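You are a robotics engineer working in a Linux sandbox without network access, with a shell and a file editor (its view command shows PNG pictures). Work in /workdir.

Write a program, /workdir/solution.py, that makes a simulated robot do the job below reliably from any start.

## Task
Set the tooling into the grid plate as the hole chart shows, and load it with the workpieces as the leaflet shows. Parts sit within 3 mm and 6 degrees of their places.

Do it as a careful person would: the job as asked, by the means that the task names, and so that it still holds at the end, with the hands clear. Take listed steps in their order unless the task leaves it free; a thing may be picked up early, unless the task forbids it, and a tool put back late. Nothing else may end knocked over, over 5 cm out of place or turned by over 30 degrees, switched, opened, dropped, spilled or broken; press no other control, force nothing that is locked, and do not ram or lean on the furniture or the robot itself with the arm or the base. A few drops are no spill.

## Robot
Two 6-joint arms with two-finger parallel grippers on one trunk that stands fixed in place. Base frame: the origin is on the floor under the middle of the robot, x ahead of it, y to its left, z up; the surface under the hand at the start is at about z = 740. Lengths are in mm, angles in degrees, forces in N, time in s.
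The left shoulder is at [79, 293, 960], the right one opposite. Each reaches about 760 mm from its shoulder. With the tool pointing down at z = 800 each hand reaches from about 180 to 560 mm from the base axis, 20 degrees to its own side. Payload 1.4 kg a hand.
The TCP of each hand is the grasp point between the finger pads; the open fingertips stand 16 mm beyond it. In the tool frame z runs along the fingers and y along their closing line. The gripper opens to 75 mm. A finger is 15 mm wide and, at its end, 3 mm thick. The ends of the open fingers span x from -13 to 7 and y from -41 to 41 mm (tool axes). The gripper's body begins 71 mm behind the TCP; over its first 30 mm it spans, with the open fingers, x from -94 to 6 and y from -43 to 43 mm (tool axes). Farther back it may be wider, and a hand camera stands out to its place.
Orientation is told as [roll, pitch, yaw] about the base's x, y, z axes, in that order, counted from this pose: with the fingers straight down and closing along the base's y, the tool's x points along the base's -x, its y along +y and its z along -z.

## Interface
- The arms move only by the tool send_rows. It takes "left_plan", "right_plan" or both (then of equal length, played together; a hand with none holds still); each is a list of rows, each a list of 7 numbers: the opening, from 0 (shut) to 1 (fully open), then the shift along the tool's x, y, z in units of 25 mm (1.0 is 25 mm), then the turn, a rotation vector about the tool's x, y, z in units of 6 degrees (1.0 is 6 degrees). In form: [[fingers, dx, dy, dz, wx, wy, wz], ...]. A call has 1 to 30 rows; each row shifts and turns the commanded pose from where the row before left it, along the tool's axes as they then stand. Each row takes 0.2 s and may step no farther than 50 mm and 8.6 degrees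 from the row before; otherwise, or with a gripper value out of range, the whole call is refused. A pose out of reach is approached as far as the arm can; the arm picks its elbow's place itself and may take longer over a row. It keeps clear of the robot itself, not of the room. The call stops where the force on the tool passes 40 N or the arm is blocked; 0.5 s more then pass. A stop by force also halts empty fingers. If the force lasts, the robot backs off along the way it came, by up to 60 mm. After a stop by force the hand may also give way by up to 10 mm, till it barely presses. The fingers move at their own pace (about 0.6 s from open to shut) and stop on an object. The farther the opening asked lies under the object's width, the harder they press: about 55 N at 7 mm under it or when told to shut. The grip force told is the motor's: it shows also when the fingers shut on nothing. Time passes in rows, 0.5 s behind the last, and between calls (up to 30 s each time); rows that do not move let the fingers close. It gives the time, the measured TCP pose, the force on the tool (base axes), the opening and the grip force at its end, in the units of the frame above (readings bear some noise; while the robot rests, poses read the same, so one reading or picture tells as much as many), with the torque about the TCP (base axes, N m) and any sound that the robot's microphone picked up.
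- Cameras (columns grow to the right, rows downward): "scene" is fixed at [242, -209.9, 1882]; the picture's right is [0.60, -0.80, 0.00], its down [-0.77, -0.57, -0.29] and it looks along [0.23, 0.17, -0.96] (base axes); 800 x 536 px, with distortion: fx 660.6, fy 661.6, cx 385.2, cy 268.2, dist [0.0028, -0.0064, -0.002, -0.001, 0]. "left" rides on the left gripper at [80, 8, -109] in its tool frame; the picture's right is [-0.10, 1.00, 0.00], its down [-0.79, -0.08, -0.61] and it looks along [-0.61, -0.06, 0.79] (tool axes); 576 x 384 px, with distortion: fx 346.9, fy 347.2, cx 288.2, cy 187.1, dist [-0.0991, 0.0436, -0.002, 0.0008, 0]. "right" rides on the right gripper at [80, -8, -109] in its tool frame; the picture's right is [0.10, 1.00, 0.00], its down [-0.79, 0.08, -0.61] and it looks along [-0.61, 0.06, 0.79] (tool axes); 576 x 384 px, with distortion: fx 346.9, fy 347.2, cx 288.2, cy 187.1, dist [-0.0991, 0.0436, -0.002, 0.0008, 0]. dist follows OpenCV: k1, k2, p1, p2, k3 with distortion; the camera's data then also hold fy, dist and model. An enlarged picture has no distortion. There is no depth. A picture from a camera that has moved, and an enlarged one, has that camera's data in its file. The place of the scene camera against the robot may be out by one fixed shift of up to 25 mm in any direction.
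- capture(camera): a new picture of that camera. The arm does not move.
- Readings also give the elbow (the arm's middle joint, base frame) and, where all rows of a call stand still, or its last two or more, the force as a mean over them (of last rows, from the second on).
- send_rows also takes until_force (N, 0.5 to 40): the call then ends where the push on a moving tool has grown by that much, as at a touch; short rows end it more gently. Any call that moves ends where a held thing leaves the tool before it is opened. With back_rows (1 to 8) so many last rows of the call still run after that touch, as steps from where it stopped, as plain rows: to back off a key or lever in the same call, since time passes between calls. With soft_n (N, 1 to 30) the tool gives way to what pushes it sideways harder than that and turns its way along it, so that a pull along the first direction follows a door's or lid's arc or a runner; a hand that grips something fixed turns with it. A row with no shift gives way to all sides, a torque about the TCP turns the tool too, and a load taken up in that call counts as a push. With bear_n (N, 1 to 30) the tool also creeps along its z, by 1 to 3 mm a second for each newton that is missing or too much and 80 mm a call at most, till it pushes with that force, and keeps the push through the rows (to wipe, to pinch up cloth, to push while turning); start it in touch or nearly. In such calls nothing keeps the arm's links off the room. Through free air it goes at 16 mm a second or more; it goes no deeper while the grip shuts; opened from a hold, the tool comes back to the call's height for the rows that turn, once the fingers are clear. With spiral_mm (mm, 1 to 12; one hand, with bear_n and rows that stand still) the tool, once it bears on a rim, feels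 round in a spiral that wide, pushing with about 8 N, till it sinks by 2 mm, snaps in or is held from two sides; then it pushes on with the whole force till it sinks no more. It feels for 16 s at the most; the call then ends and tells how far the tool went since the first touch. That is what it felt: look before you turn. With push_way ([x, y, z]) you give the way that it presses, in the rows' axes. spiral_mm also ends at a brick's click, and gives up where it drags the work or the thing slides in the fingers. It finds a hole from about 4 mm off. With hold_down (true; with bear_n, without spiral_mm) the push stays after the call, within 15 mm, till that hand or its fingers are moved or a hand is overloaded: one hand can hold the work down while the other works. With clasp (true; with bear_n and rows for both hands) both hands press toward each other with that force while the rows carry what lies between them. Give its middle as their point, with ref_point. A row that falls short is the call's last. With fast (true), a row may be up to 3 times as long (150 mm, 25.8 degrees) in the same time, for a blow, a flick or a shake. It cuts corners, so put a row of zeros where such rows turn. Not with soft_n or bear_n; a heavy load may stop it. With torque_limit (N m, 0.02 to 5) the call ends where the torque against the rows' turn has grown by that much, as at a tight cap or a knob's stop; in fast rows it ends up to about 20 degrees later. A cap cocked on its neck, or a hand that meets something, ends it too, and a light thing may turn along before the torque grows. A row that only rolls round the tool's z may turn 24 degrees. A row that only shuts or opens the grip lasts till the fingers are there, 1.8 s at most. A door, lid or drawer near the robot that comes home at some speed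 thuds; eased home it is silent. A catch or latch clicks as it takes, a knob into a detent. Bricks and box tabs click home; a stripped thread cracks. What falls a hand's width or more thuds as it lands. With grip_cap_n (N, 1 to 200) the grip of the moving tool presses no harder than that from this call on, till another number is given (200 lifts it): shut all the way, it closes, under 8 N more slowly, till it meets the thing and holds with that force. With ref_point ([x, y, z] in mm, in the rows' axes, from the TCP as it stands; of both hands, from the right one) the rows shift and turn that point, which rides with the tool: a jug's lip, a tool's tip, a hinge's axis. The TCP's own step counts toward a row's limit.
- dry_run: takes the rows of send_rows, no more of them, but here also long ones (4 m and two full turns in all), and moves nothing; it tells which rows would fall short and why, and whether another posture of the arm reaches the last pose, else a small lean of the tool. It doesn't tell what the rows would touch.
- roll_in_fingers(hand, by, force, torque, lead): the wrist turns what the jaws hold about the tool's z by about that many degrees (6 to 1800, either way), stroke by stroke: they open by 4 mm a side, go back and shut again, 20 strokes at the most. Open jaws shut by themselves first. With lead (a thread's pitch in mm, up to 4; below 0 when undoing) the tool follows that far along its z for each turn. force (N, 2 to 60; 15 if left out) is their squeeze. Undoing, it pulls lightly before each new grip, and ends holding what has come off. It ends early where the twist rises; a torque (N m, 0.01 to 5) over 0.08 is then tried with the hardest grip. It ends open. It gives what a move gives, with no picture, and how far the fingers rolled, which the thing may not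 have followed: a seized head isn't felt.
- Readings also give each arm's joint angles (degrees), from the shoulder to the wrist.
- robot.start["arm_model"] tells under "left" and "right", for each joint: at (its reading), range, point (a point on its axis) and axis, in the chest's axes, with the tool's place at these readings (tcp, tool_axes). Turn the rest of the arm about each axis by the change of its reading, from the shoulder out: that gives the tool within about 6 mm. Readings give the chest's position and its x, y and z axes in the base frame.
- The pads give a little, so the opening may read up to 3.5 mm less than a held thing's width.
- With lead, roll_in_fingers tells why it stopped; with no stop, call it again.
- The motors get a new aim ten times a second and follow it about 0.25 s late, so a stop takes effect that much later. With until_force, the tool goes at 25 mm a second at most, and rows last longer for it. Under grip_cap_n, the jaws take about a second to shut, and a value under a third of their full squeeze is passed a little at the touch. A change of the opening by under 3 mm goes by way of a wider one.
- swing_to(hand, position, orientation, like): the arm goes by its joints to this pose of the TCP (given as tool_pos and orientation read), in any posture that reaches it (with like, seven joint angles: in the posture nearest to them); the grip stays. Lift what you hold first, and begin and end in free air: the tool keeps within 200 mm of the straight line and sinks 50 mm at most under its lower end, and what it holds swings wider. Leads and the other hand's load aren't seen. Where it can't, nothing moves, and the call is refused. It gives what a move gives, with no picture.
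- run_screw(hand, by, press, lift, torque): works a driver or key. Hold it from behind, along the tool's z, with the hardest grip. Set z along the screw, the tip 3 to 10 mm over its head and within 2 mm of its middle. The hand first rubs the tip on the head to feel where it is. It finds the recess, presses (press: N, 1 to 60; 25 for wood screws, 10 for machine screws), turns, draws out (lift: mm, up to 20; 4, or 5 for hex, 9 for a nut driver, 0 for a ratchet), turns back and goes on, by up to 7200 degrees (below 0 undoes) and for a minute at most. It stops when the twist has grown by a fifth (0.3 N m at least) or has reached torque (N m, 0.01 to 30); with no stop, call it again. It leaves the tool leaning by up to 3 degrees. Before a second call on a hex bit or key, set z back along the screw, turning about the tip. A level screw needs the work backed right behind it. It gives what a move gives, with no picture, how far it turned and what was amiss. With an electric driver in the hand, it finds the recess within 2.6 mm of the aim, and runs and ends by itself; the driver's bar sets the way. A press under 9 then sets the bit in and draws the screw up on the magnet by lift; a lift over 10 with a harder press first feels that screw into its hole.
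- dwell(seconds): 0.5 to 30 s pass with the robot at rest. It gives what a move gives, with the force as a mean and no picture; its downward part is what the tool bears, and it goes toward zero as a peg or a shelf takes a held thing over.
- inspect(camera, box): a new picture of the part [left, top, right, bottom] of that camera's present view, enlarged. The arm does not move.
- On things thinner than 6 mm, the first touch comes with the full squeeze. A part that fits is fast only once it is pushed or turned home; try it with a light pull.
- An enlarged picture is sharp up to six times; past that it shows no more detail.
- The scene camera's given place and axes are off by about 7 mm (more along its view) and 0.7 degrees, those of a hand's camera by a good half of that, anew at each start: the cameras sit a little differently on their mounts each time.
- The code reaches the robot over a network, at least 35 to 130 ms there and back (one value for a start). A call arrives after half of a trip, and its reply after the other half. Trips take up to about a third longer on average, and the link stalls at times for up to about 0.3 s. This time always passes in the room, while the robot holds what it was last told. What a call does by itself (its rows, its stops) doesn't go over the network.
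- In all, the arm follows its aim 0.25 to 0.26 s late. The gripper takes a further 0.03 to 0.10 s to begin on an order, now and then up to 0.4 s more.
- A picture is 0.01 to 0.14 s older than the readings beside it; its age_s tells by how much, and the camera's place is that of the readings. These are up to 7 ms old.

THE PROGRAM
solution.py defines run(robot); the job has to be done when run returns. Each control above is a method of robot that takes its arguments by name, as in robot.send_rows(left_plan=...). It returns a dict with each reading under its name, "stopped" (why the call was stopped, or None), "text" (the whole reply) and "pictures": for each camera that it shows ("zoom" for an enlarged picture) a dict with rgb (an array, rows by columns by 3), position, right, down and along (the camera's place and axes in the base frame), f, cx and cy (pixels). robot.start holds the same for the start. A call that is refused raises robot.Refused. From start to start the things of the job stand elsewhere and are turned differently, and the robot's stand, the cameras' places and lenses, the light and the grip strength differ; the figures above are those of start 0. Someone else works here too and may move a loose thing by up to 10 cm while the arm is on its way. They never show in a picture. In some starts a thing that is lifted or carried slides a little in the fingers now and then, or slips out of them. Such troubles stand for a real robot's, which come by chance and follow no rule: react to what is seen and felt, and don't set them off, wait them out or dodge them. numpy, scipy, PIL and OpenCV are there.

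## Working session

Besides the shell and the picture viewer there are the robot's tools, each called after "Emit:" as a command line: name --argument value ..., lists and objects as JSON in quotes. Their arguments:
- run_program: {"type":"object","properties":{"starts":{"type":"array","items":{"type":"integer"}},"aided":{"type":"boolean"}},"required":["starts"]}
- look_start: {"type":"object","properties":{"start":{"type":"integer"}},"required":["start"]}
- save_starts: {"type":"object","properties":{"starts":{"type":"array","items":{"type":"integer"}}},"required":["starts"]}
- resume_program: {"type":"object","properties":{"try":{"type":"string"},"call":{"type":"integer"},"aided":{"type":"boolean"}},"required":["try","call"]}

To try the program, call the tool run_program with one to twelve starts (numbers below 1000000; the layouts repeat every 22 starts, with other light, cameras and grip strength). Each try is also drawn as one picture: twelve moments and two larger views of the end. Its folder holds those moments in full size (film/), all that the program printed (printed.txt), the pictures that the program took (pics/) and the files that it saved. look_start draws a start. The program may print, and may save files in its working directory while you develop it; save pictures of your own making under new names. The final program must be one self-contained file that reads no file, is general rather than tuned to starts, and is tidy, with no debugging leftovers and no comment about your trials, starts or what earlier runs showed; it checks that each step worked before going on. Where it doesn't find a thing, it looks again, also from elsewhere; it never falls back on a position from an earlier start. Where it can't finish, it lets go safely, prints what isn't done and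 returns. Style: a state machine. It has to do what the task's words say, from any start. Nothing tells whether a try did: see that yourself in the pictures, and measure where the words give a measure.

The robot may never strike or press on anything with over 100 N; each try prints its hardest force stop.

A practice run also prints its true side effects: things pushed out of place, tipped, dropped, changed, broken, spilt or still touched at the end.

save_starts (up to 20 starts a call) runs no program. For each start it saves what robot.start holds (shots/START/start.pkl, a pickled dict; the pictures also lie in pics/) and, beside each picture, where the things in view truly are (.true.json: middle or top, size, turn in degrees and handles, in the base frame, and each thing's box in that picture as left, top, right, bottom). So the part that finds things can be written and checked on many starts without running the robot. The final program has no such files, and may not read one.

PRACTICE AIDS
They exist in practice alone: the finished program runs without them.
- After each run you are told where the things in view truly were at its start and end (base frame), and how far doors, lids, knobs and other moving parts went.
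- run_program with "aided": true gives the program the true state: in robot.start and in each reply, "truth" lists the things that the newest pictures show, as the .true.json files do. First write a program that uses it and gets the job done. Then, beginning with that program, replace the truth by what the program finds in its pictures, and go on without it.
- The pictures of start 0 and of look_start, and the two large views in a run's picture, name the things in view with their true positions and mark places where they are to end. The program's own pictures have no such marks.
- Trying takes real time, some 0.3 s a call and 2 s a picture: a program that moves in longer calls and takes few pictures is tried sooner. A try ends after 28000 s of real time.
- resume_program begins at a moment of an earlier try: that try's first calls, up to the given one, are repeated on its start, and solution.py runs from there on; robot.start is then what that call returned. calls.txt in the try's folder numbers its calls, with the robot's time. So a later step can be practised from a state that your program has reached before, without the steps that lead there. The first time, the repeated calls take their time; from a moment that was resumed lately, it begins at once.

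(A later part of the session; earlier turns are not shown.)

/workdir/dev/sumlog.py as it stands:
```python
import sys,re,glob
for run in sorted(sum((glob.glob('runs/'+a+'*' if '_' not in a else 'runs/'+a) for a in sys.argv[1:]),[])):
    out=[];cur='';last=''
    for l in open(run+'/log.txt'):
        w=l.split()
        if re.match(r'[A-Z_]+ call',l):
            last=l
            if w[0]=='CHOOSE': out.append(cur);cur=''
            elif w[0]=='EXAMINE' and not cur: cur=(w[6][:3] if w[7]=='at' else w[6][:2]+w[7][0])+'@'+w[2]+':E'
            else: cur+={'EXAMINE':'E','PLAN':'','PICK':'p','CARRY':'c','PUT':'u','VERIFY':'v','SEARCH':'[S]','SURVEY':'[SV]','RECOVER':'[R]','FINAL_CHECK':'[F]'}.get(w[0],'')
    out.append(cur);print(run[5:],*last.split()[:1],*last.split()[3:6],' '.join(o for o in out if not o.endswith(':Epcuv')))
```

```bash
cd /workdir && wc -l src/*.py && python dev/sumlog.py 024 2>&1 | cut -c1-260 | head -80
```

```text
   258 src/a_core.py
   160 src/b_shapes.py
   141 src/c_view.py
   112 src/d_fit.py
   164 src/e_arm.py
   117 src/f_space.py
   210 src/g_plan.py
   210 src/h_cell.py
   238 src/i_find.py
   154 src/j_job.py
   251 src/k_hand.py
   269 src/l_run.py
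  2284 total
024_start118 FINISH t=1807 cpu=237 mem=453 [SV] stu@152:E knn@156:Epc[R][S] stu@205:E knn@209:EpcuE stu@235:EpE[S] sha@289:EpcucucucuE veb@356:EpcuEpcuv stu@473:EpEpcuv [SV] [SV] [SV] stu@817:EpEpEpEpE brr@1073:Epc[R][S] ork@1213:E[S] [F]
024_start119 FINISH t=1927 cpu=413 mem=459 [SV] veb@155:EpcuEpcuv stu@339:EpcuEpcuv man@426:EpE[S] man@457:EpcuEpcuEpcuEpcuEpcuEpcuEpcuEpcuEpcuEpcuEpcuEpcuEpcuEpcuEpcuEpcuEpcuE sha@877:Ep[R][S] [F]
024_start124 FINISH t=1138 cpu=114 mem=359 [SV] veb@155:EpE[S] veb@220:EpcuEpcuv [F]
024_start125 FINISH t=1138 cpu=121 mem=418 [SV] sha@158:EpcuE [F]
024_start126 FINISH t=1442 cpu=170 mem=379 [SV][SV] veb@263:EpcucuEpcuv veb@316:EpcuEpcuv sha@595:Ep[R][S] sha@645:EpcuvE brr@737:Epcucuv ork@835:E[S] ork@863:EpcuE[S] ork@911:EpcuEpcuv [F]
024_start127 FINISH t=1292 cpu=119 mem=378 [SV] veb@179:EpEpcuv man@356:EpcuEpcuv sha@486:EpcuEpc[R][S] [F]
024_start129 FINISH t=1007 cpu=88 mem=388 [SV] knn@414:EpcucuEpcuv [F]
024_start130 FINISH t=1091 cpu=95 mem=371 [SV] veb@185:Epcuucuv sha@435:EpcuEpcuv nam@483:Epcuuv [F]
024_start131 FINISH t=1066 cpu=86 mem=396 [SV] nam@447:EpcuvEpcuv ork@645:EpcuvE [F]
```

```bash
cd /workdir && cat src/l_run.py
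```

```text
from k_hand import *  # dev
# ------------------------------------------------------------ the state machine

State = enum.Enum("State", "FIND_PLATE CALIBRATE SURVEY CHOOSE EXAMINE SEARCH PLAN PICK CARRY PUT "
                           "VERIFY RECOVER FINAL_CHECK FINISH DONE")
PATIENCE = 20


class Job:
    """Each state is the method of its name, which returns the next state."""

    def __init__(self, robot):
        self.robot, self.cell, self.steps = robot, Cell(robot), leaflet()
        self.places = [place for step in self.steps for place in step]
        self.place = self.part = self.arm = self.hand = self.leg = self.target = None
        self.surveys = self.attempts = self.stops = self.checks = 0

    def run(self):
        state = State.FIND_PLATE
        while state is not State.DONE:
            REC.state(self, state)  # dev
            if REC.t > 2000: break  # dev
            try:
                state = getattr(self, state.name.lower())()
            except (Stopped, self.robot.Refused):
                REC.say("STOP", [f.name for f in traceback.extract_tb(sys.exc_info()[2])[1:]], sys.exc_info()[1], self.arm and self.arm.q.round())  # dev
                self.stops += 1
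                state = State.RECOVER if self.stops < 60 else State.FINISH if self.stops < 64 else State.DONE
        undone = [place.name for place in self.places if place.part is None]
        print("Not done: " + ", ".join(undone) if undone else "All parts are in place.")

    def loose(self, kind=None):
        placed = [place.part for place in self.places]
        return [part for part in self.cell.parts if kind in (part.kind, None) and part not in placed]

    def missing(self):
        """The kinds of the parts whose whereabouts aren't known."""
        wanted = collections.Counter(place.kind for place in self.places)
        return list((wanted - collections.Counter(part.kind for part in self.cell.parts)).elements())

    def open_steps(self):
        """The steps that are left, each with the places that can still be filled."""
        steps, lacking = [], set()
        for step in self.steps:
            empty = [place for place in step if place.part is None]
            steps.append([place for place in empty if place.tries < PATIENCE and place.base not in lacking])
            lacking |= {place.kind.name for place in empty if place not in steps[-1]}
        return [step for step in steps if step]

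    def coming_before(self, place):
        """The bodies that have to be set in before a place has its turn."""
        earlier = itertools.takewhile(lambda step: place not in step, self.open_steps())
        return [(other.kind.shape, other.T) for step in earlier for other in step]

    def failed(self, state):
        self.part.failures += 1
        return state

    def measure(self, part, views):
        """Fit a part's pose anew to some views."""
        shape, others, fits = part.kind.shape, self.cell.things(part), []
        for size in np.arange(0, 3, 0.08):
            guess = nudged(part.T, self.cell.random.normal(0, size, 6) * [4, 4, 1.5, 5, 5, 8])
            fits += [Fit(shape, guess @ pose(rx(flip)), spread_of(4, 4, 4, 8, 8, 8), views, others,
                         (5 + size, 2.5, 1.2, 1.2)) for flip in (0, 180)]
            if size > 0.5 and max(fit.support for fit in fits) > SURE + 0.05:
                break
        fit = max(fits, key=lambda fit: fit.support + (0.02 * fit.T[2, 2] + sum(5 * knurl_lead(view, fit.T) for view in views)
                                                       if shape in KNOBS.values() else 0))
        REC.say("  measure", part.kind.name, "%.2f/%.2f" % tuple(max(f.support for f in fits[k::2]) for k in (0, 1)), fit.T[:3, 3], fit.T[:3, 3] - part.T[:3, 3], "tilt %.0f" % angle_between(fit.T[:3, 2], EZ), len(views))  # dev
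        REC.note(tag="measured", k=part.kind.name, T=fit.T, views=len(views))  # dev
        part.support = fit.support
        if fit.support > 0.3:
            bottom = apply(fit.T, shape.corners)[:, 2].min()
            part.T = shifted(fit.T, -bottom * (bottom < 3) * EZ)

    def look_for_missing(self, points):
        """Search above some points of the table; doubtful finds get a close look."""
        cell = self.cell
        finder = Finder(cell, cell.survey(points[cell.random.permutation(len(points))[:700]]))
        if not cell.tints:
            finder.find_fixtures()
        for part in finder.find(self.missing(), points):
            REC.say("  found", part.kind.name, part.T[:3, 3].round(), "%.2f" % part.support)  # dev
            if part.kind in self.missing():
                if part.support < SURE:
                    self.measure(part, cell.close_views(cell.nearest_arm(part.T[:3, 3]), part))
                if part.support > SURE - 0.02 * self.surveys:
                    cell.parts.append(part)

    def find_plate(self):
        for arm in self.cell.arms:
            arm.move(arm.parked)
        return State.CALIBRATE if self.cell.find_plate() else State.FINISH

    def calibrate(self):
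        return State.SURVEY if all(map(self.cell.calibrate, self.cell.arms)) else State.FINISH

    def survey(self):
        self.look_for_missing(self.cell.table_points(4))
        self.surveys += 1
        return State.SURVEY if self.missing() and self.surveys < 2 else State.CHOOSE

    def choose(self):
        """Take the next place of the leaflet and a part for it.

        Parts that would get hemmed in, or that hinder the grasp on another, are fetched first.
        """
        steps, early = self.open_steps(), []
        if not steps:
            return State.FINAL_CHECK if self.checks < 3 else State.FINISH
        for step in steps:
            for place, part in ((place, part) for place in step for part in self.loose(place.kind)):
                if part.urgent is None:
                    coming = self.coming_before(place) + [(other.kind.shape, other.T) for other in step]
                    part.urgent = hemmed_in(self.cell, part, coming)
                if part.urgent and step is not steps[0] and place.tries < 5:
                    early.append((place, part))
        if early:
            self.place, self.part = max(early, key=lambda pair: pair[1].urgent)
            self.arm = self.cell.nearest_arm(self.part.T[:3, 3])
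            return State.EXAMINE
        self.place, options = min(steps[0], key=lambda place: place.tries // 6), []
        for part in self.loose(self.place.kind):
            cost, legs = next(plans(self.cell, part, self.place.T, []))
            in_the_way = norm((part.T - self.place.T)[:2, 3]) < part.kind.shape.radius
            options.append((min(cost, 20) + 4 * part.failures - 30 * part.urgent - 100 * in_the_way, part,
                            legs[0][0] if legs else self.cell.nearest_arm(part.T[:3, 3])))
        if not options:
            self.place.tries += 5
            return State.SURVEY
        _, self.part, self.arm = min(options, key=lambda option: option[0])
        return State.EXAMINE

    def examine(self):
        self.place.tries += 1
        if self.place.tries >= PATIENCE:
            return State.CHOOSE
        self.measure(self.part, self.cell.close_views(self.arm, self.part))
        if self.part.support < SURE - 0.03 - 0.012 * min(self.place.tries, 8):
            return self.failed(State.SEARCH)
        if self.coming_before(self.place):
            return State.PLAN if self.part.urgent else State.CHOOSE
        if self.place.holds(self.part.T):
            self.place.fill(self.part)
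            return State.CHOOSE
        return State.PLAN

    def search(self):
        """Look for a part around the spot where it was last known to be."""
        self.cell.parts.remove(self.part)
        points = self.cell.table_points(4)
        self.look_for_missing(points[norm(points[:, :2] - self.part.T[:2, 3]) < 115 + self.part.kind.shape.radius])
        return State.CHOOSE

    def plan(self):
        for other in hindrances(self.cell, self.part, self.loose()):
            if other.urgent != 2 and self.place.tries < 10:
                other.urgent = 2
                return State.CHOOSE
        ways, known = plans(self.cell, self.part, self.place.T, self.coming_before(self.place)), []
        for bearable, way in zip((8, 20, 20, np.inf), ways):
            known.append(way)
            cost, legs = min(known, key=lambda way: way[0])
            if cost < bearable:
                self.leg, self.arm = legs[0], legs[0][0]
                REC.say("  plan %.1f" % cost, [(a.side, s1.T[:3, 3].round() if s1 else "anyhow 0 0 0", a.model.angles(s0.choice(a, g)[0]).round(), s1 and a.model.angles(s1.choice(a, g)[0]).round()) for a, g, s0, s1 in legs], np.array([w[0] for w in known]))  # dev
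                return State.PICK
        self.place.tries += 5
        return self.failed(State.CHOOSE)

    def pick(self):
        arm, grasp, start, _ = self.leg
        tool, opening = start.choice(arm, grasp)
        self.hand, self.attempts = Hand(self.cell, arm, self.part), 0
        self.part.tried.append(tool)
        if not self.hand.reach_for(tool, opening) and self.part.failures % 2 == 0:
            return self.failed(State.EXAMINE)
        if not self.hand.grip(tool, start.kind.grasps[grasp], start.kind.widths[grasp]):
            self.hand.release(opening)
            return self.failed(State.EXAMINE)
        self.hand.lift(HOVER)
        return State.CARRY

    def carry(self):
        """Take the part to where the plan has it go or, if the hold doesn't allow that, to the mat."""
        hand = self.hand
        if not hand.gripping:
            return State.RECOVER
        hand.look_at_hold()
        trusted = self.attempts < 6 and self.part.support > 0.44 - 0.02 * self.place.tries
        wanted = self.leg[3] if trusted else None
        self.target = destination(self.cell, self.arm, self.part, self.part.kind.held_as(hand.hold, hand.width), wanted)
        REC.say("  target", self.target.T[:3, 3].round(), self.target.seat, "%.1f" % self.target.costs.min())  # dev
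        hand.travel(self.target.choice(self.arm, 0)[0], EZ)
        return State.PUT

    def put(self):
        hand, (tool, opening) = self.hand, self.target.choice(self.arm, 0)
        if not hand.gripping:
            return State.RECOVER
        self.attempts += 1
        if hand.look_at_hold() > 4 and self.attempts < 9:
            return State.CARRY
        goal = self.part.kind.nearest_twin(self.target.T, tool @ hand.hold)
        if not (self.target.seat and hand.depth):
            hand.set_down(goal @ inverse(hand.hold))
        elif not hand.insert(goal @ inverse(hand.hold), self.attempts - 1):
            return State.PUT if self.attempts < 6 else self.failed(State.CARRY)
        self.part.T, self.part.urgent, self.part.tried = goal, None, []
        hand.release(opening)
        return State.VERIFY if self.place.holds(self.part.T) else State.EXAMINE

    def verify(self):
        """Check from where the hand let go that the part sits in its place."""
        view = self.cell.rig.look(self.arm.side, apply(self.part.T, self.part.kind.shape.corners), 20)
        if not self.place.shown_by(self.cell, self.part, [self.cell.register(view)]):
            return State.EXAMINE
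        self.place.fill(self.part)
        return State.CHOOSE

    def recover(self):
        """Get clear after a move was stopped or a part was lost."""
        hand = self.hand
        for arm in self.cell.arms:
            arm.anchor()
        if hand is None:
            return State.CHOOSE if self.surveys else State.CALIBRATE if self.cell.fixtures else State.FIND_PLATE
        if hand.hold is None:
            if hand.tool[2, 3] < 70:
                hand.release(max(hand.arm.grip, hand.width + GAPE))
            return self.failed(State.CHOOSE)
        self.attempts += 2
        if hand.gripping and self.attempts < 13:
            hand.lift(np.clip(90 - hand.tool[2, 3], 2, HOVER))
            return State.CARRY
        self.part.T = hand.below()
        if hand.gripping:
            hand.glide(self.part.T @ inverse(hand.hold), 20)
        hand.release(hand.width + GAPE)
        return self.failed(State.SEARCH)

    def final_check(self):
        """Look at the plate again; a part that bears another is shown by that one."""
        cell, arm = self.cell, self.cell.nearest_arm(PLATE.middle)
        quarters = [slab(80, 110, 25, 50, at=at) for at in itertools.product((-40, 45), (-60, 60))]
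        views = [cell.register(cell.rig.look(arm.side, quarter, 12))
                 for _ in cell.vantages(arm, HOLES + 30 * EZ, (300, 380), 3) for quarter in quarters]
        bases = {place.base for place in self.places if place.part}
        doubtful = [place for place in self.places
                    if place.part and place.kind.name not in bases and not place.shown_by(cell, place.part, views)]
        for place in doubtful:
            place.part = None
        self.checks += 1
        return State.CHOOSE if doubtful else State.FINISH

    def finish(self):
        hand = self.hand
        if hand and hand.hold is not None:
            hand.glide(hand.below() @ inverse(hand.hold), 20)
            hand.release(hand.width + GAPE)
        for arm in self.cell.arms:
            self.cell.park(arm)
        return State.DONE


def run(robot):
    robot = Rec(robot)  # dev
    Job(robot).run()
```

```bash
cd /workdir && cat src/j_job.py src/k_hand.py
```

```text
from i_find import *  # dev
# ---------------------------------------------------------------------- the job


def resting(shape, R, point):
    return pose(R, point - (shape.corners @ R[2]).min() * EZ)


class Place:
    """Where a part belongs: at a height over the plate, midway between holes of the chart, and on what."""

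    def __init__(self, name, holes, height=-PIN, base=None, R=UPRIGHT, aside=0):
        self.name, self.kind, self.base, self.part, self.tries = f"{name} at {holes}", KINDS[name], base, None, 0
        middle = np.mean([HOLES[9 * (int(row) - 1) + "ABCDEFGHJ".index(column)] for column, row in holes.split("-")], 0)
        self.T = resting(self.kind.shape, R, middle + [0, aside, height])

    def holds(self, T):
        error = difference(self.kind.nearest_twin(T, self.T), self.T)
        return norm(error[:3]) < 2.8 and norm(error[3:]) < 5.5

    def shown_by(self, cell, part, views):
        fit = Fit(self.kind.shape, self.T, spread_of(1.5, 1.5, 1.5, 2, 2, 2), views, cell.things(part))
        REC.say("  shown", self.name, "%.2f" % fit.support, difference(fit.T, self.T))  # dev
        REC.note(tag="shown", k=part.kind.name, T=fit.T, views=len(views))  # dev
        return fit.support > SURE - 0.05 and self.holds(fit.T)

    def fill(self, part):
        self.part, part.T = part, self.T


def leaflet():
    """The steps in their order; the places of one step may be filled in any order."""
    return [[Place("vee block", holes) for holes in ("A5-A7", "D5-D7")],
            [Place("stud", hole) for hole in ("A3", "D3", "A2", "D2")],
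            [Place("mandrel", hole) for hole in ("J6", "F5")],
            [Place("knob nest", "F2-J2")],
            [Place("shaft", "A6-D6", 11.3, "vee block", rx(90))],
            [Place("nameplate", "A2-D3", 16, "stud")],
            [Place("black ring", "J6", 12, "mandrel"), Place("brass ring", "F5", 12, "mandrel")],
            [Place(f"{colour} knob", "F2-J2", 7, "knob nest", aside=y) for colour, y in zip(KNOBS, (35, 0, -35))]]


def free_spots(cell, part):
    """Spots on the mat, far apart and with room around them, where a part may be set down."""
    points = cell.table_points(20)
    edges = np.vstack([apply(T, shape.edges[:, :3]) for shape, T in cell.things(part)])
    room = cKDTree(edges[:, :2]).query(points[:, :2])[0] * (cell.ground(points) == 0)
    reach = np.array([norm(points[:, :2] - arm.model.base[:2, 3]) for arm in cell.arms])
    ahead = apply(inverse(cell.trunk), points)[:, 0]
    inland = np.minimum(points - cell.mat.min(0), cell.mat.max(0) - points)[:, :2].min(1)
    worth = np.minimum(room - part.kind.shape.radius, 45) - reach.max(0) / 25
    usable = (room > part.kind.shape.radius + 12) & (ahead > 250) & (inland > 70) & (reach.min(0) < 600)
    spots = []
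    for point in points[usable][np.argsort(-worth[usable])]:
        if all(norm(point - spot) > 90 for spot in spots):
            spots.append(point)
    return spots[:14]


def stations_on_mat(cell, part, kind, arms, rests, leeway=0.0):
    for spot, rest in itertools.product(free_spots(cell, part), rests):
        upright = rest is UPRIGHT
        span = 1 if upright and kind.round else 180 if upright or kind.name == "shaft" else 360
        cost = 4 + 3 * (upright and len(kind.pins) > 0) + 6 * (kind.name == "mandrel")
        for R in rz(np.arange(0, span, 22.5)) @ rest:
            yield Station(kind, resting(kind.shape, R, spot), arms, cost, leeway=leeway)


def stations_in_plate(cell, part, coming):
    kind = part.kind
    others = [other.body for other in cell.parts if other is not part] + coming
    if len(kind.pins) == 1:
        for hole in HOLES[(HOLES[:, 0] % 75 == 0) & (HOLES[:, 1] % 50 == 0)]:
            if gaps_to(others, np.append(hole + 10 * EZ, 0)[None], 30)[0] > kind.shape.half[0] + 10:
                yield Station(kind, resting(kind.shape, UPRIGHT, hole - PIN * EZ), cell.arms, 4, seat=True)


def source(cell, part, leeway=1.0, kind=None):
    """The station for picking a part up, rather in other ways than those that were tried in vain."""
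    station = Station(kind or part.kind, part.T, cell.arms, leeway=leeway)
    for tool in part.tried:
        station.shun(tool)
    station.check(cell.obstacles(part))
    return station


def makeshift_source(cell, part):
    """The station for pinching a part anyhow; random pinches are bred from the best ones."""
    random, tools = cell.random, []
    for arm in cell.arms:
        pitch, lean, roll = random.uniform([-70, -50, -114], [20, 50, 114], (60000, 3)).T
        R = rz(heading(part.T[:3, 3] - arm.model.base[:3, 3])) @ ry(pitch) @ rx(lean) @ rz(roll) @ DOWN
        trials = pose(R, apply(part.T, random.choice(part.kind.shape.skin[:, :3], (len(R), 2)).mean(1))) @ pose(p=-9 * EZ)
        clear = apply(trials, HAND_BALLS[-1, :3])[:, 2] > HAND_BALLS[-1, 3]
        tools += list(trials[clear & (joint_room(arm.model.angles(trials)) > 2)])
    tools = random.permutation(np.reshape(tools, (-1, 4, 4)))[:20000]
    for leeway in (12, 8, 5, 3):
        station = source(cell, part, leeway, part.kind.pinched_by(inverse(part.T) @ tools))
        best = station.tools[np.argsort(station.options.min(0))[:60]]
        tools = (best[:, None] @ pose(turn(random.normal(0, 3.5, (120, 3))), random.normal(0, 2, (120, 3)))).reshape(-1, 4, 4)
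    return station


def away_from(start, surcharge):
    """Cost and legs for just picking a part up; it then goes wherever its hold allows."""
    cost = start.costs.min(initial=np.inf)
    holds = np.argwhere(np.isfinite(start.costs) & (start.costs == cost))
    return cost + surcharge, [(start.arms[arm], grasp, start, None) for arm, grasp in holds[:1]]


def hemmed_in(cell, part, coming):
    """Whether the coming bodies would make a part much harder to pick up than it is now."""
    station = source(cell, part)
    cost = station.costs.min()
    station.check(coming)
    if np.isfinite(cost):
        return station.costs.min() > max(cost + 2, 8)
    return part.T[0, 3] > 0 and abs(part.T[1, 3]) < 2 * PLATE.half[1]


def hindrances(cell, part, others):
    """Those of some other parts without which a part would be much easier to pick up."""
    cost = source(cell, part).costs.min()
    for other in others:
        if cost > 10 and 0 < norm((other.T - part.T)[:2, 3]) < 250 and source(cell, other).costs.min() < 10:
            station = Station(part.kind, part.T, cell.arms, leeway=1.0)
            station.check([(shape, T) for shape, T in cell.obstacles(part) if T is not other.T])
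            if station.costs.min() < min(cost - 4 - 2 * len(part.tried), 14):
                yield other


def plans(cell, part, goal, coming):
    """Ever more elaborate ways (cost, legs) toward a goal; if bodies are coming first, they include a stop."""
    kind, bodies, start = part.kind, cell.obstacles(part) + coming, source(cell, part)
    seat, stops = Station(kind, goal, cell.arms, seat=True), []
    yield cheapest_legs([start, seat], bodies, not coming)
    if np.isfinite(start.costs).any():
        stops = [*stations_on_mat(cell, part, kind, cell.arms, kind.rests), *stations_in_plate(cell, part, coming)]
    yield cheapest_legs([start, *stops, seat], bodies, not coming)
    yield away_from(source(cell, part, 3.5), 12)
    yield away_from(makeshift_source(cell, part), 14)


def destination(cell, arm, part, held, wanted):
    """The station for a part that is held in a given way: the wanted one, or else one on the mat."""
    as_it_is = (arm.tool @ inverse(held.grasps[0]))[:3, :3]
    for stations in ([Station(held, wanted.T, [arm], seat=wanted.seat, leeway=2)] if wanted else [],
                     stations_on_mat(cell, part, held, [arm], held.rests, 2),
                     stations_on_mat(cell, part, held, [arm], [as_it_is], 8)):
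        for station in sorted(stations, key=lambda station: station.cost + station.costs.min()):
            station.check(cell.obstacles(part))
            if np.isfinite(station.costs.min()):
                return station
    raise Stopped("there is nowhere to put the part")
from j_job import *  # dev
# -------------------------------------------------------------------- handling

NO_PUSH, STRAIGHTEST = np.zeros(3), -56

# By a kind's last word: its weight (N), how deep it sinks into its seat, how far it
# leans to catch the seat's rim and how far from the seat it first touches down.
SEATING = {"block": (2.8, PIN, 12, 5), "stud": (0.5, PIN, 12, 5), "mandrel": (0.6, PIN, 12, 5),
           "nest": (1.2, PIN, 12, 5), "shaft": (3.0, 0, 0, 0), "nameplate": (0.4, 7, 0, 2),
           "ring": (1.0, 12, 0, 2), "knob": (0.5, 7, 12, 5)}


class Hand:
    """Fine moves of an arm with one part, corrected by the arm's own camera.

    The first joint turns smoothly, so it sets the sideways position.  The others stick
    and slip, so along the arm's plane a part is dragged until its seat catches it.
    """

    def __init__(self, cell, arm, part):
        self.cell, self.arm, self.part = cell, arm, part
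        self.weight, self.depth, self.lean, self.run_up = SEATING[part.kind.name.split()[-1]]
        self.point, self.correction, self.push = 9 * EZ, pose(), NO_PUSH
        self.hold, self.width = None, 0.0

    @property
    def tool(self):
        return self.correction @ self.arm.tool

    @property
    def gripping(self):
        return self.arm.grip == 0 and 2.5 < self.arm.opening < self.width + 4

    def angles(self, T):
        """The posture for a tool pose, or the nearest one in which the elbow is still steady."""
        q = self.arm.model.angles(inverse(self.correction) @ T)
        return q + np.maximum(STRAIGHTEST - q[..., 2:3], 0) * [0, -0.488, 1, -0.512, 0, 0]

    def miss(self, T):
        return apply(T, self.point) - apply(self.tool, self.point)

    def sideways(self, q):
        return unit(self.arm.model.base[:3, :3] @ rz(q[0] + self.arm.model.zeros[0])[:, 1] * [1, 1, 0])

    def travel(self, T, way):
        """Go to a posture some way above a tool pose."""
        self.correction = pose()
        q = self.angles(shifted(T, way * HOVER + np.outer([22, 12, 0], EZ)))
        fine = (joint_room(q) > 2) & (q[:, 2] > -50) | [False, False, True]
        self.cell.park(self.cell.rig.other(self.arm))
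        if self.hold is None:
            self.cell.go(self.arm, q[fine][0])
        else:
            self.cell.go(self.arm, q[fine][0], self.part, (self.part.kind.shape, self.hold))
        self.arm.anchor()

    def settle(self, T):
        """Shake the joints onto a pose, and learn the load from how far they stay under it."""
        arm, q, self.push = self.arm, self.angles(T), NO_PUSH
        shake = np.outer(np.linspace(1.6, 0.6, 8) * (-1) ** np.arange(8), arm.FRICTION)
        arm.play([*arm.steps([q], 12), *(q + shake), q])
        per_newton = strain(q, EZ)
        REC.say("  settle", self.miss(T), "load %.1f %+.1f" % (arm.load, (q - arm.q) @ per_newton / (per_newton @ per_newton)))  # dev
        arm.load += np.clip(0.7 * (q - arm.q) @ per_newton / (per_newton @ per_newton), -1, 1)

    def glide(self, T, rows, push=NO_PUSH, shake=0.0, in_plane=True):
        """Move the point straight to where T has it, against the joints' friction and with a push (N)."""
        arm, tip = self.arm, pose(p=self.point)
        twist, side = difference(T @ tip, self.tool @ tip), self.sideways(arm.q)
        if in_plane:
            twist = np.concatenate([twist[:3] - side * (side @ twist[:3]), side * (side @ twist[3:])])
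        path = np.array([nudged(self.tool @ tip, twist * share) for share in np.linspace(0, 1, rows)])
        q = self.angles(path @ inverse(tip)) - arm.slack
        q += np.clip((q[-1] - q[0]) / 0.25, -1, 1) * arm.drag
        q += strain(q, np.linspace(self.push, push, rows) @ arm.model.base[:3, :3], self.point)
        q += shake * np.outer((-1) ** np.arange(rows), arm.FRICTION)
        self.push = push
        arm.play([*arm.steps(q[:1]), *q[1:]])
        REC.say("  glide", np.array([np.cross(side, EZ), side, EZ]) @ -self.miss(T), difference(self.tool, T)[3:], arm.force)  # dev

    def relax(self):
        self.push, self.arm.load = NO_PUSH, 0.0
        self.arm.move(self.arm.q, speed=15.0)

    def sight(self, body, spread, points, margin):
        """Correct the tool's pose by a picture of a known body; tells whether that showed."""
        shape, T = body
        view = self.cell.rig.look(self.arm.side, points, margin)
        view.doubt = 0.02
        others = [other for other in self.cell.things(self.part) if other[0] is not shape]
        if self.hold is not None:
            others.append((self.part.kind.shape, self.arm.tool @ self.hold))
        fits = []
        for size in np.linspace(0, 3, 12):
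            guess = nudged(inverse(self.correction) @ T, self.cell.random.normal(0, size, 6) * np.diag(spread) ** 0.5)
            fits.append(Fit(shape, guess, spread, [view], others, (4, 2, 1)))
            if fits[-1].support > SURE:
                break
        fit = max(fits, key=lambda fit: fit.support)
        REC.say("  sight %.2f" % fit.support, difference(T, fit.T)[:3], len(fits), "q3 %.0f" % self.arm.q[2])  # dev
        REC.note(tag="sight", k=self.part.kind.name, T=fit.T) if shape is not PLATE else 0  # dev
        if fit.support > 0.42:
            self.correction = T @ inverse(fit.T)
        return fit.support > 0.42

    def swivel(self, distance, onward):
        """Shift the point sideways with the first joint; onward if it last turned the same way."""
        arm, q = self.arm, self.arm.commanded
        step = np.degrees(distance / norm(apply(arm.reading, self.point)[:2]))
        q[0] = q[0] + 0.8 * step if onward else arm.q[0] + np.sign(step) * arm.FRICTION[0] + step
        arm.play([(arm.commanded + q) / 2, q])

    def align(self, T, tolerance, *landmark):
        """Bring the point into the arm's plane through its place in T; tells whether the landmark showed."""
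        last = 0.0
        for _ in range(6):
            seen = self.sight(*landmark)
            distance = self.miss(T) @ self.sideways(self.arm.q)
            REC.say("  align %.2f" % distance)  # dev
            if abs(distance) < tolerance or not seen and self.hold is None:
                break
            self.swivel(distance, distance * last > 0)
            last = distance
        return seen

    def align_on_plate(self, T):
        self.align(T, 0.5, self.cell.fixtures["plate"], spread_of(1, 1, 1, 0.15, 0.15, 0.15),
                   [*apply(T, self.point)[:2], PLATE_TOP - PIN], 28 + self.part.kind.shape.radius / 2)

    def part_as_landmark(self):
        return self.part.body, spread_of(1.5, 1.5, 1, 0.1, 0.1, 0.1), apply(self.part.T, self.part.kind.shape.corners), 14

    def reach_for(self, T, opening):
        """Hover over a grasp; tells whether the part is still seen there."""
        hover = shifted(T, upward(T) * HOVER)
        self.arm.grip = opening
        self.travel(T, upward(T))
        self.settle(hover)
        return self.align(hover, 1.5, *self.part_as_landmark())

    def grip(self, T, grasp, width):
        """Sink onto a grasp, a low one till the fingertips touch, and shut; tells whether the part is held.

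        A stretched arm is not where it is read, so it looks again after each move.
        """
        balls = hand_at(T, self.arm.opening, FINGERTIPS)
        low = (balls[:, 2] - balls[:, 3] - self.cell.ground(balls[:, :3])).min() < 3
        stretched, self.width = self.angles(T)[2] < -42, width
        for rows in (18, 6, 8, 6, 8, 6) if stretched else (9, 4, 4, 4):
            self.glide(shifted(T, -(2.5 if low else 0.3) * EZ), rows, in_plane=False)
            if stretched:
                self.sight(*self.part_as_landmark())
            if norm(self.miss(T)) < 2.8 and self.miss(T)[2] > -1.5:
                break
        if stretched and self.miss(T) @ T[:3, 2] > 3 + self.part.failures / 2:
            return False
        hold = shifted(inverse(grasp), self.miss(T) @ T[:3, :3] * [1, 0, 1])
        self.relax()
        self.arm.set_grip(0)
        REC.say("  opening %.1f of %.0f" % (self.arm.opening, width))  # dev
        if self.gripping:
            self.hold, self.width = hold, self.arm.opening + 1
        return self.gripping

    def lift(self, height):
        self.push, self.arm.load = NO_PUSH, self.weight
        self.glide(shifted(self.tool, height * EZ), 10, shake=0.7)

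    def look_at_hold(self):
        """Measure how the part lies in the fingers; tells by how much (mm) that has changed."""
        arm, shape, before = self.arm, self.part.kind.shape, self.hold
        view = self.cell.rig.look(arm.side, apply(arm.tool @ before, shape.corners), 12)
        view.doubt, axes, options = 0.05, np.kron(np.eye(2), arm.tool[:3, :3]), []
        for cocking in (0.7, 5, 5):
            spread = axes @ spread_of(2, 1, 2, cocking, 4, cocking) @ axes.T
            for size in np.linspace(0, 1, 30):
                guess = nudged(before, self.cell.random.normal(0, size, 6) * [6, 0, 6, 2 * cocking, 20, cocking])
                fit = Fit(shape, arm.tool @ guess, spread, [view], reaches=(3.5 + cocking, 3, 1.5, 1))
                hold = inverse(arm.tool) @ fit.T
                change = norm(apply(hold, shape.corners) - apply(before, shape.corners)).max()
                options.append((fit.support - 0.007 * min(change, 18) - 0.008 * cocking, change, hold))
            worth, change, self.hold = max(options, key=lambda option: option[0])
            if worth > SURE + 0.04:
                break
        self.part.support = worth
        REC.say("  hold %.2f (first %.2f)" % (worth, options[0][0]), difference(self.hold, before), "opening %.1f" % arm.opening)  # dev
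        REC.note(tag="held", k=self.part.kind.name, T=arm.tool @ self.hold)  # dev
        return change

    def approaches(self, T):
        """The ways into the seat that leave room: (leading point, tool pose at the rim, run-up)."""
        kind, seated = self.part.kind, T @ self.hold
        side, bodies = self.sideways(self.angles(T)), self.cell.obstacles(self.part)
        bottom = apply(seated, kind.shape.corners)[:, 2].min()
        tips = apply(seated, kind.pins) if len(kind.pins) else np.array([[*seated[:2, 3], bottom]])
        options = []
        for share, way in itertools.product((1, 0.7, 0.4, 0), (1, -1)):
            R, run_up = turn(-side * way * share * self.lean), np.cross(side, EZ) * way * self.run_up
            lead = tips[np.argmin(tips @ R[2])]
            rim = pose(R, lead + self.depth * EZ) @ shifted(T, -lead)
            q = self.angles(shifted(rim, np.outer([1.3, -0.4], run_up)))
            room = np.minimum(clearance(self.arm, q, self.width, bodies, 3), joint_room(q)).min()
            stretch = max(-50 - q[:, 2].min(), 0)
            options.append((3 - room + stretch / 4 - 2 * share - 0.35 * way, way, apply(inverse(T), lead), rim, run_up))
        options.sort(key=lambda option: option[0])
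        reverse = next(option for option in options if option[1] != options[0][1])
        REC.say("  approach cost %.1f way %d, reverse %.1f" % (*options[0][:2], reverse[0]))  # dev
        return [option[2:] for option in (options[0], options[0], reverse) if option[0] < options[0][0] + 2.5]

    def insert(self, T, attempt):
        """Work the part into the seat where the tool has pose T; tells whether it went home."""
        approaches = self.approaches(T)
        self.point, rim, run_up = approaches[attempt % len(approaches)]
        aside = self.sideways(self.arm.q) * (0, 0, 0, 1.3, -1.3)[attempt % 5]
        start = shifted(rim, run_up + aside + 8 * EZ)
        self.settle(start)
        self.align_on_plate(start)
        self.glide(shifted(rim, run_up), 5, -1.5 * EZ)
        self.glide(shifted(rim, -0.6 * run_up), 10, -4 * EZ - 0.4 * run_up)
        self.glide(shifted(T, (self.depth - 3) * EZ), 10, -5 * EZ, 1.0)
        for force in (5, 8, 11):
            self.glide(T, 8, -force * EZ, 1.0)
            rise = (self.tool @ self.hold - T @ self.hold)[2, 3]
            if not 1.2 < rise < self.depth - 1.5:
                break
        home = rise < 3 and norm(self.miss(T)[:2]) < 7
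        REC.say("  INSERT", self.part.kind.name, attempt, "rise %.1f" % rise, self.arm.q.round(), home)  # dev
        if not home:
            self.relax()
            self.lift(self.depth + 16 - rise)
        return home

    def below(self):
        """The pose of the held part on the ground right under it."""
        T = self.tool @ self.hold
        return resting(self.part.kind.shape, T[:3, :3], [*T[:2, 3], self.cell.ground(T[:3, 3])])

    def set_down(self, T):
        """Lower the part until it touches the ground, about where the tool has pose T."""
        self.point = self.hold[:3, 3]
        self.settle(shifted(T, 15 * EZ))
        if self.cell.ground(apply(T, self.point)) > 0:
            self.align_on_plate(shifted(T, 15 * EZ))
        self.glide(T, 8)
        self.glide(self.tool, 4, -(0.7 + self.weight / 2) * EZ)

    def release(self, opening):
        self.relax()
        self.hold, self.point = None, 9 * EZ
        self.arm.set_grip(opening)
        self.glide(shifted(self.tool, upward(self.tool) * HOVER), 8, in_plane=False)
```

```bash
cd /workdir && cat dev/lg.sh; dev/lg.sh 024_119 420 560 | cut -c1-220 | head -90
```

```text
#!/bin/bash
# lg.sh 019_12 from to [grep -v pattern]
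awk -v a=$2 -v b=$3 '/^[A-Z_]+ call/{n=$3} n>=a&&n<=b' /workdir/runs/${1/_/_start}/log.txt | grep -Ev "${4:-^zzz}" | sed -E 's/ cpu=[0-9]+ mem=[0-9]+//;s/array//g;s/\., */ /g;s/\.\]/]/g;s/ +/ /g;s/\[ /[/g' | cut -c1-260
VERIFY call 425 t=682 mandrel at J6
 shown mandrel at J6 0.73 [-0.3 -0.53 0.54 0.08 0.09 0.04]
CHOOSE call 426 t=682 mandrel at J6
EXAMINE call 426 t=682 mandrel at F5
 measure mandrel 0.82/0.56 [96.85 467.26 17.78] [2.33 0.71 -0.45] tilt 0 2
PLAN call 431 t=696 mandrel at F5
 plan 6.4 [('left', ([25 -25 29]), ([10 62 -14 -99 -10 -6]), ([-37 74 -42 -84 7 6]))] [6.39]
PICK call 431 t=696 mandrel at F5
 settle [-0.04 -0.66 1.43] load 0.0 -0.1
 sight 0.27 [-0.52 4.24 -4.6 ] 12 q3 -14
 align -1.05
EXAMINE call 435 t=703 mandrel at F5
 measure mandrel 0.09/0.08 [105.06 457.74 13.3 ] [8.21 -9.52 -3.7 ] tilt 7 2
SEARCH call 439 t=710 mandrel at F5
 found mandrel [193. 449. 16] 0.82
CHOOSE call 457 t=725 mandrel at F5
EXAMINE call 457 t=725 mandrel at F5
 measure mandrel 0.83/0.35 [192.91 449.09 18.62] [0.13 0.5 2.15] tilt 180 2
PLAN call 461 t=733 mandrel at F5
 plan 24.2 [('left', 'anyhow 0 0 0', ([4 84 -47 -97 -9 -53]), None)] [inf inf inf 24.25]
PICK call 461 t=733 mandrel at F5
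 settle [2.12 -0.43 4.62] load -0.0 +0.3
 sight 0.75 [0.81 0.15 -1.41] 1 q3 -35
 align -0.84
 glide [0.25 -4.63 1.53] [0.17 0.24 -0.21] [-0.7 -0.3 0.6]
 sight 0.76 [-1.63 1.52 -0.7 ] 1 q3 -47
 glide [-0.42 -1.55 0.44] [0.03 0.32 -0. ] [-7.7 -1.3 2.7]
 sight 0.73 [-1.94 1.73 -0.17] 1 q3 -49
 opening 25.5 of 28
 glide [-1.34 -0.01 0.96] [-0.03 0.24 -0.02] [1.3 0.6 -0.9]
CARRY call 472 t=753 mandrel at F5
 hold 0.74 (first 0.73) [-1.29 1.27 -0.65 -2.22 0.58 3.87] opening 25.5
 target [-205. 110. 18] False 4.4
PUT call 476 t=764 mandrel at F5
 hold 0.76 (first 0.76) [0.02 0.01 0.08 -0.79 0.82 -0.13] opening 25.5
 settle [-1.24 -0.06 -1.17] load 0.6 -0.2
 glide [0.28 1.31 0.16] [-0.15 -0.1 0.12] [0. 0.9 0.1]
 glide [0.04 -0.37 -0.31] [-0.09 0.15 0.01] [-0.5 1.3 -1.3]
 glide [-2.09 0.3 -4.18] [0.15 0.49 0.29] [0.7 2.9 -1.5]
EXAMINE call 483 t=776 mandrel at F5
 measure mandrel 0.83/0.44 [-204.65 109.69 16.31] [0.35 -0.31 -1.3 ] tilt 180 2
PLAN call 487 t=782 mandrel at F5
 plan 12.0 [('left', 'anyhow 0 0 0', ([-40 52 -11 -42 -0 -6]), None)] [inf inf 12.05]
PICK call 487 t=782 mandrel at F5
 settle [1. -1.94 1.46] load 0.0 +0.2
 sight 0.83 [-0.1 -0.04 1.12] 1 q3 -13
 align -0.47
 glide [-1.76 0.15 0.2 ] [0.32 0.48 0.11] [0.4 0.4 -0.1]
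 opening 28.5 of 30
 glide [-0.29 -1.33 2.8 ] [-0.5 -0.05 -0.29] [2.8 -2. -1.7]
CARRY call 495 t=813 mandrel at F5
 hold 0.73 (first 0.73) [-0.45 0.89 -0.3 -0.39 -0.58 -0.26] opening 28.5
 target [-205. 110. 17] False 0.3
PUT call 498 t=817 mandrel at F5
 hold 0.74 (first 0.73) [-0.01 0.01 0.02 -0.1 -0.07 0.37] opening 28.5
 settle [2.06 0.87 0.25] load 0.6 +0.1
 glide [-0.84 -1.8 0.5 ] [0.02 0.01 -0.46] [-1.2 0.7 1.5]
 glide [0.08 0. -0.08] [-0.02 -0.02 -0. ] [0.5 0. -1.1]
 glide [-0.58 -0.48 -1. ] [0.18 0.22 -0. ] [4.6 -2.3 -1.8]
EXAMINE call 505 t=828 mandrel at F5
 measure mandrel 0.84/0.44 [-206.83 109.59 16.24] [-1.83 -0.41 -0.79] tilt 180 2
PLAN call 509 t=833 mandrel at F5
 plan 12.0 [('left', 'anyhow 0 0 0', ([-39 51 -10 -42 2 10]), None)] [inf inf 12.04]
PICK call 509 t=833 mandrel at F5
 settle [-0.07 -2.05 1.36] load 0.0 +0.6
 sight 0.82 [-1.3 -0.7 0.8] 1 q3 -12
 align 0.46
 glide [0.13 -0.23 0.71] [0.13 0.1 0.16] [1.2 0. 0. ]
 opening 28.5 of 30
 glide [2.03 -0.6 4.4 ] [-0.45 -0.6 -0.27] [2. -1.6 -1.4]
CARRY call 517 t=863 mandrel at F5
 hold 0.74 (first 0.73) [0.16 0.92 0.12 0.1 -0.11 -0.4 ] opening 28.5
 target [-305. 90. 17] False 0.4
PUT call 520 t=867 mandrel at F5
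 hold 0.75 (first 0.74) [-0.02 0. 0.06 -0.02 0.03 -0.09] opening 28.5
 settle [-0.52 -2.92 1.63] load 0.6 +0.9
 glide [-0.43 2.37 1.45] [0.04 -0.08 0.08] [0. -0.5 0.3]
 glide [-0.27 -0. 0.07] [0.06 0.05 0. ] [0.4 -0.1 -0.4]
 glide [-1.25 -0.32 -1.57] [0.25 0.19 -0.06] [-1. -0.1 -1.5]
EXAMINE call 527 t=878 mandrel at F5
 measure mandrel 0.84/0.45 [-304.15 91.32 16.15] [0.85 1.32 -0.93] tilt 180 2
PLAN call 531 t=883 mandrel at F5
 plan 12.0 [('left', 'anyhow 0 0 0', ([-53 45 2 -42 0 -16]), None)] [inf inf 12.03]
PICK call 531 t=883 mandrel at F5
 settle [0.32 -2.4 2.19] load 0.0 +0.8
 sight 0.81 [-0.68 -0.72 1.64] 1 q3 1
 align 0.04
 glide [-0.15 -0.49 0.62] [-0.12 -0. -0.03] [-0.1 -0.4 1.1]
 opening 28.5 of 30
 glide [-0.22 -0.72 2.48] [-0.28 -0.08 -0.04] [-1.5 2. -0.9]
```

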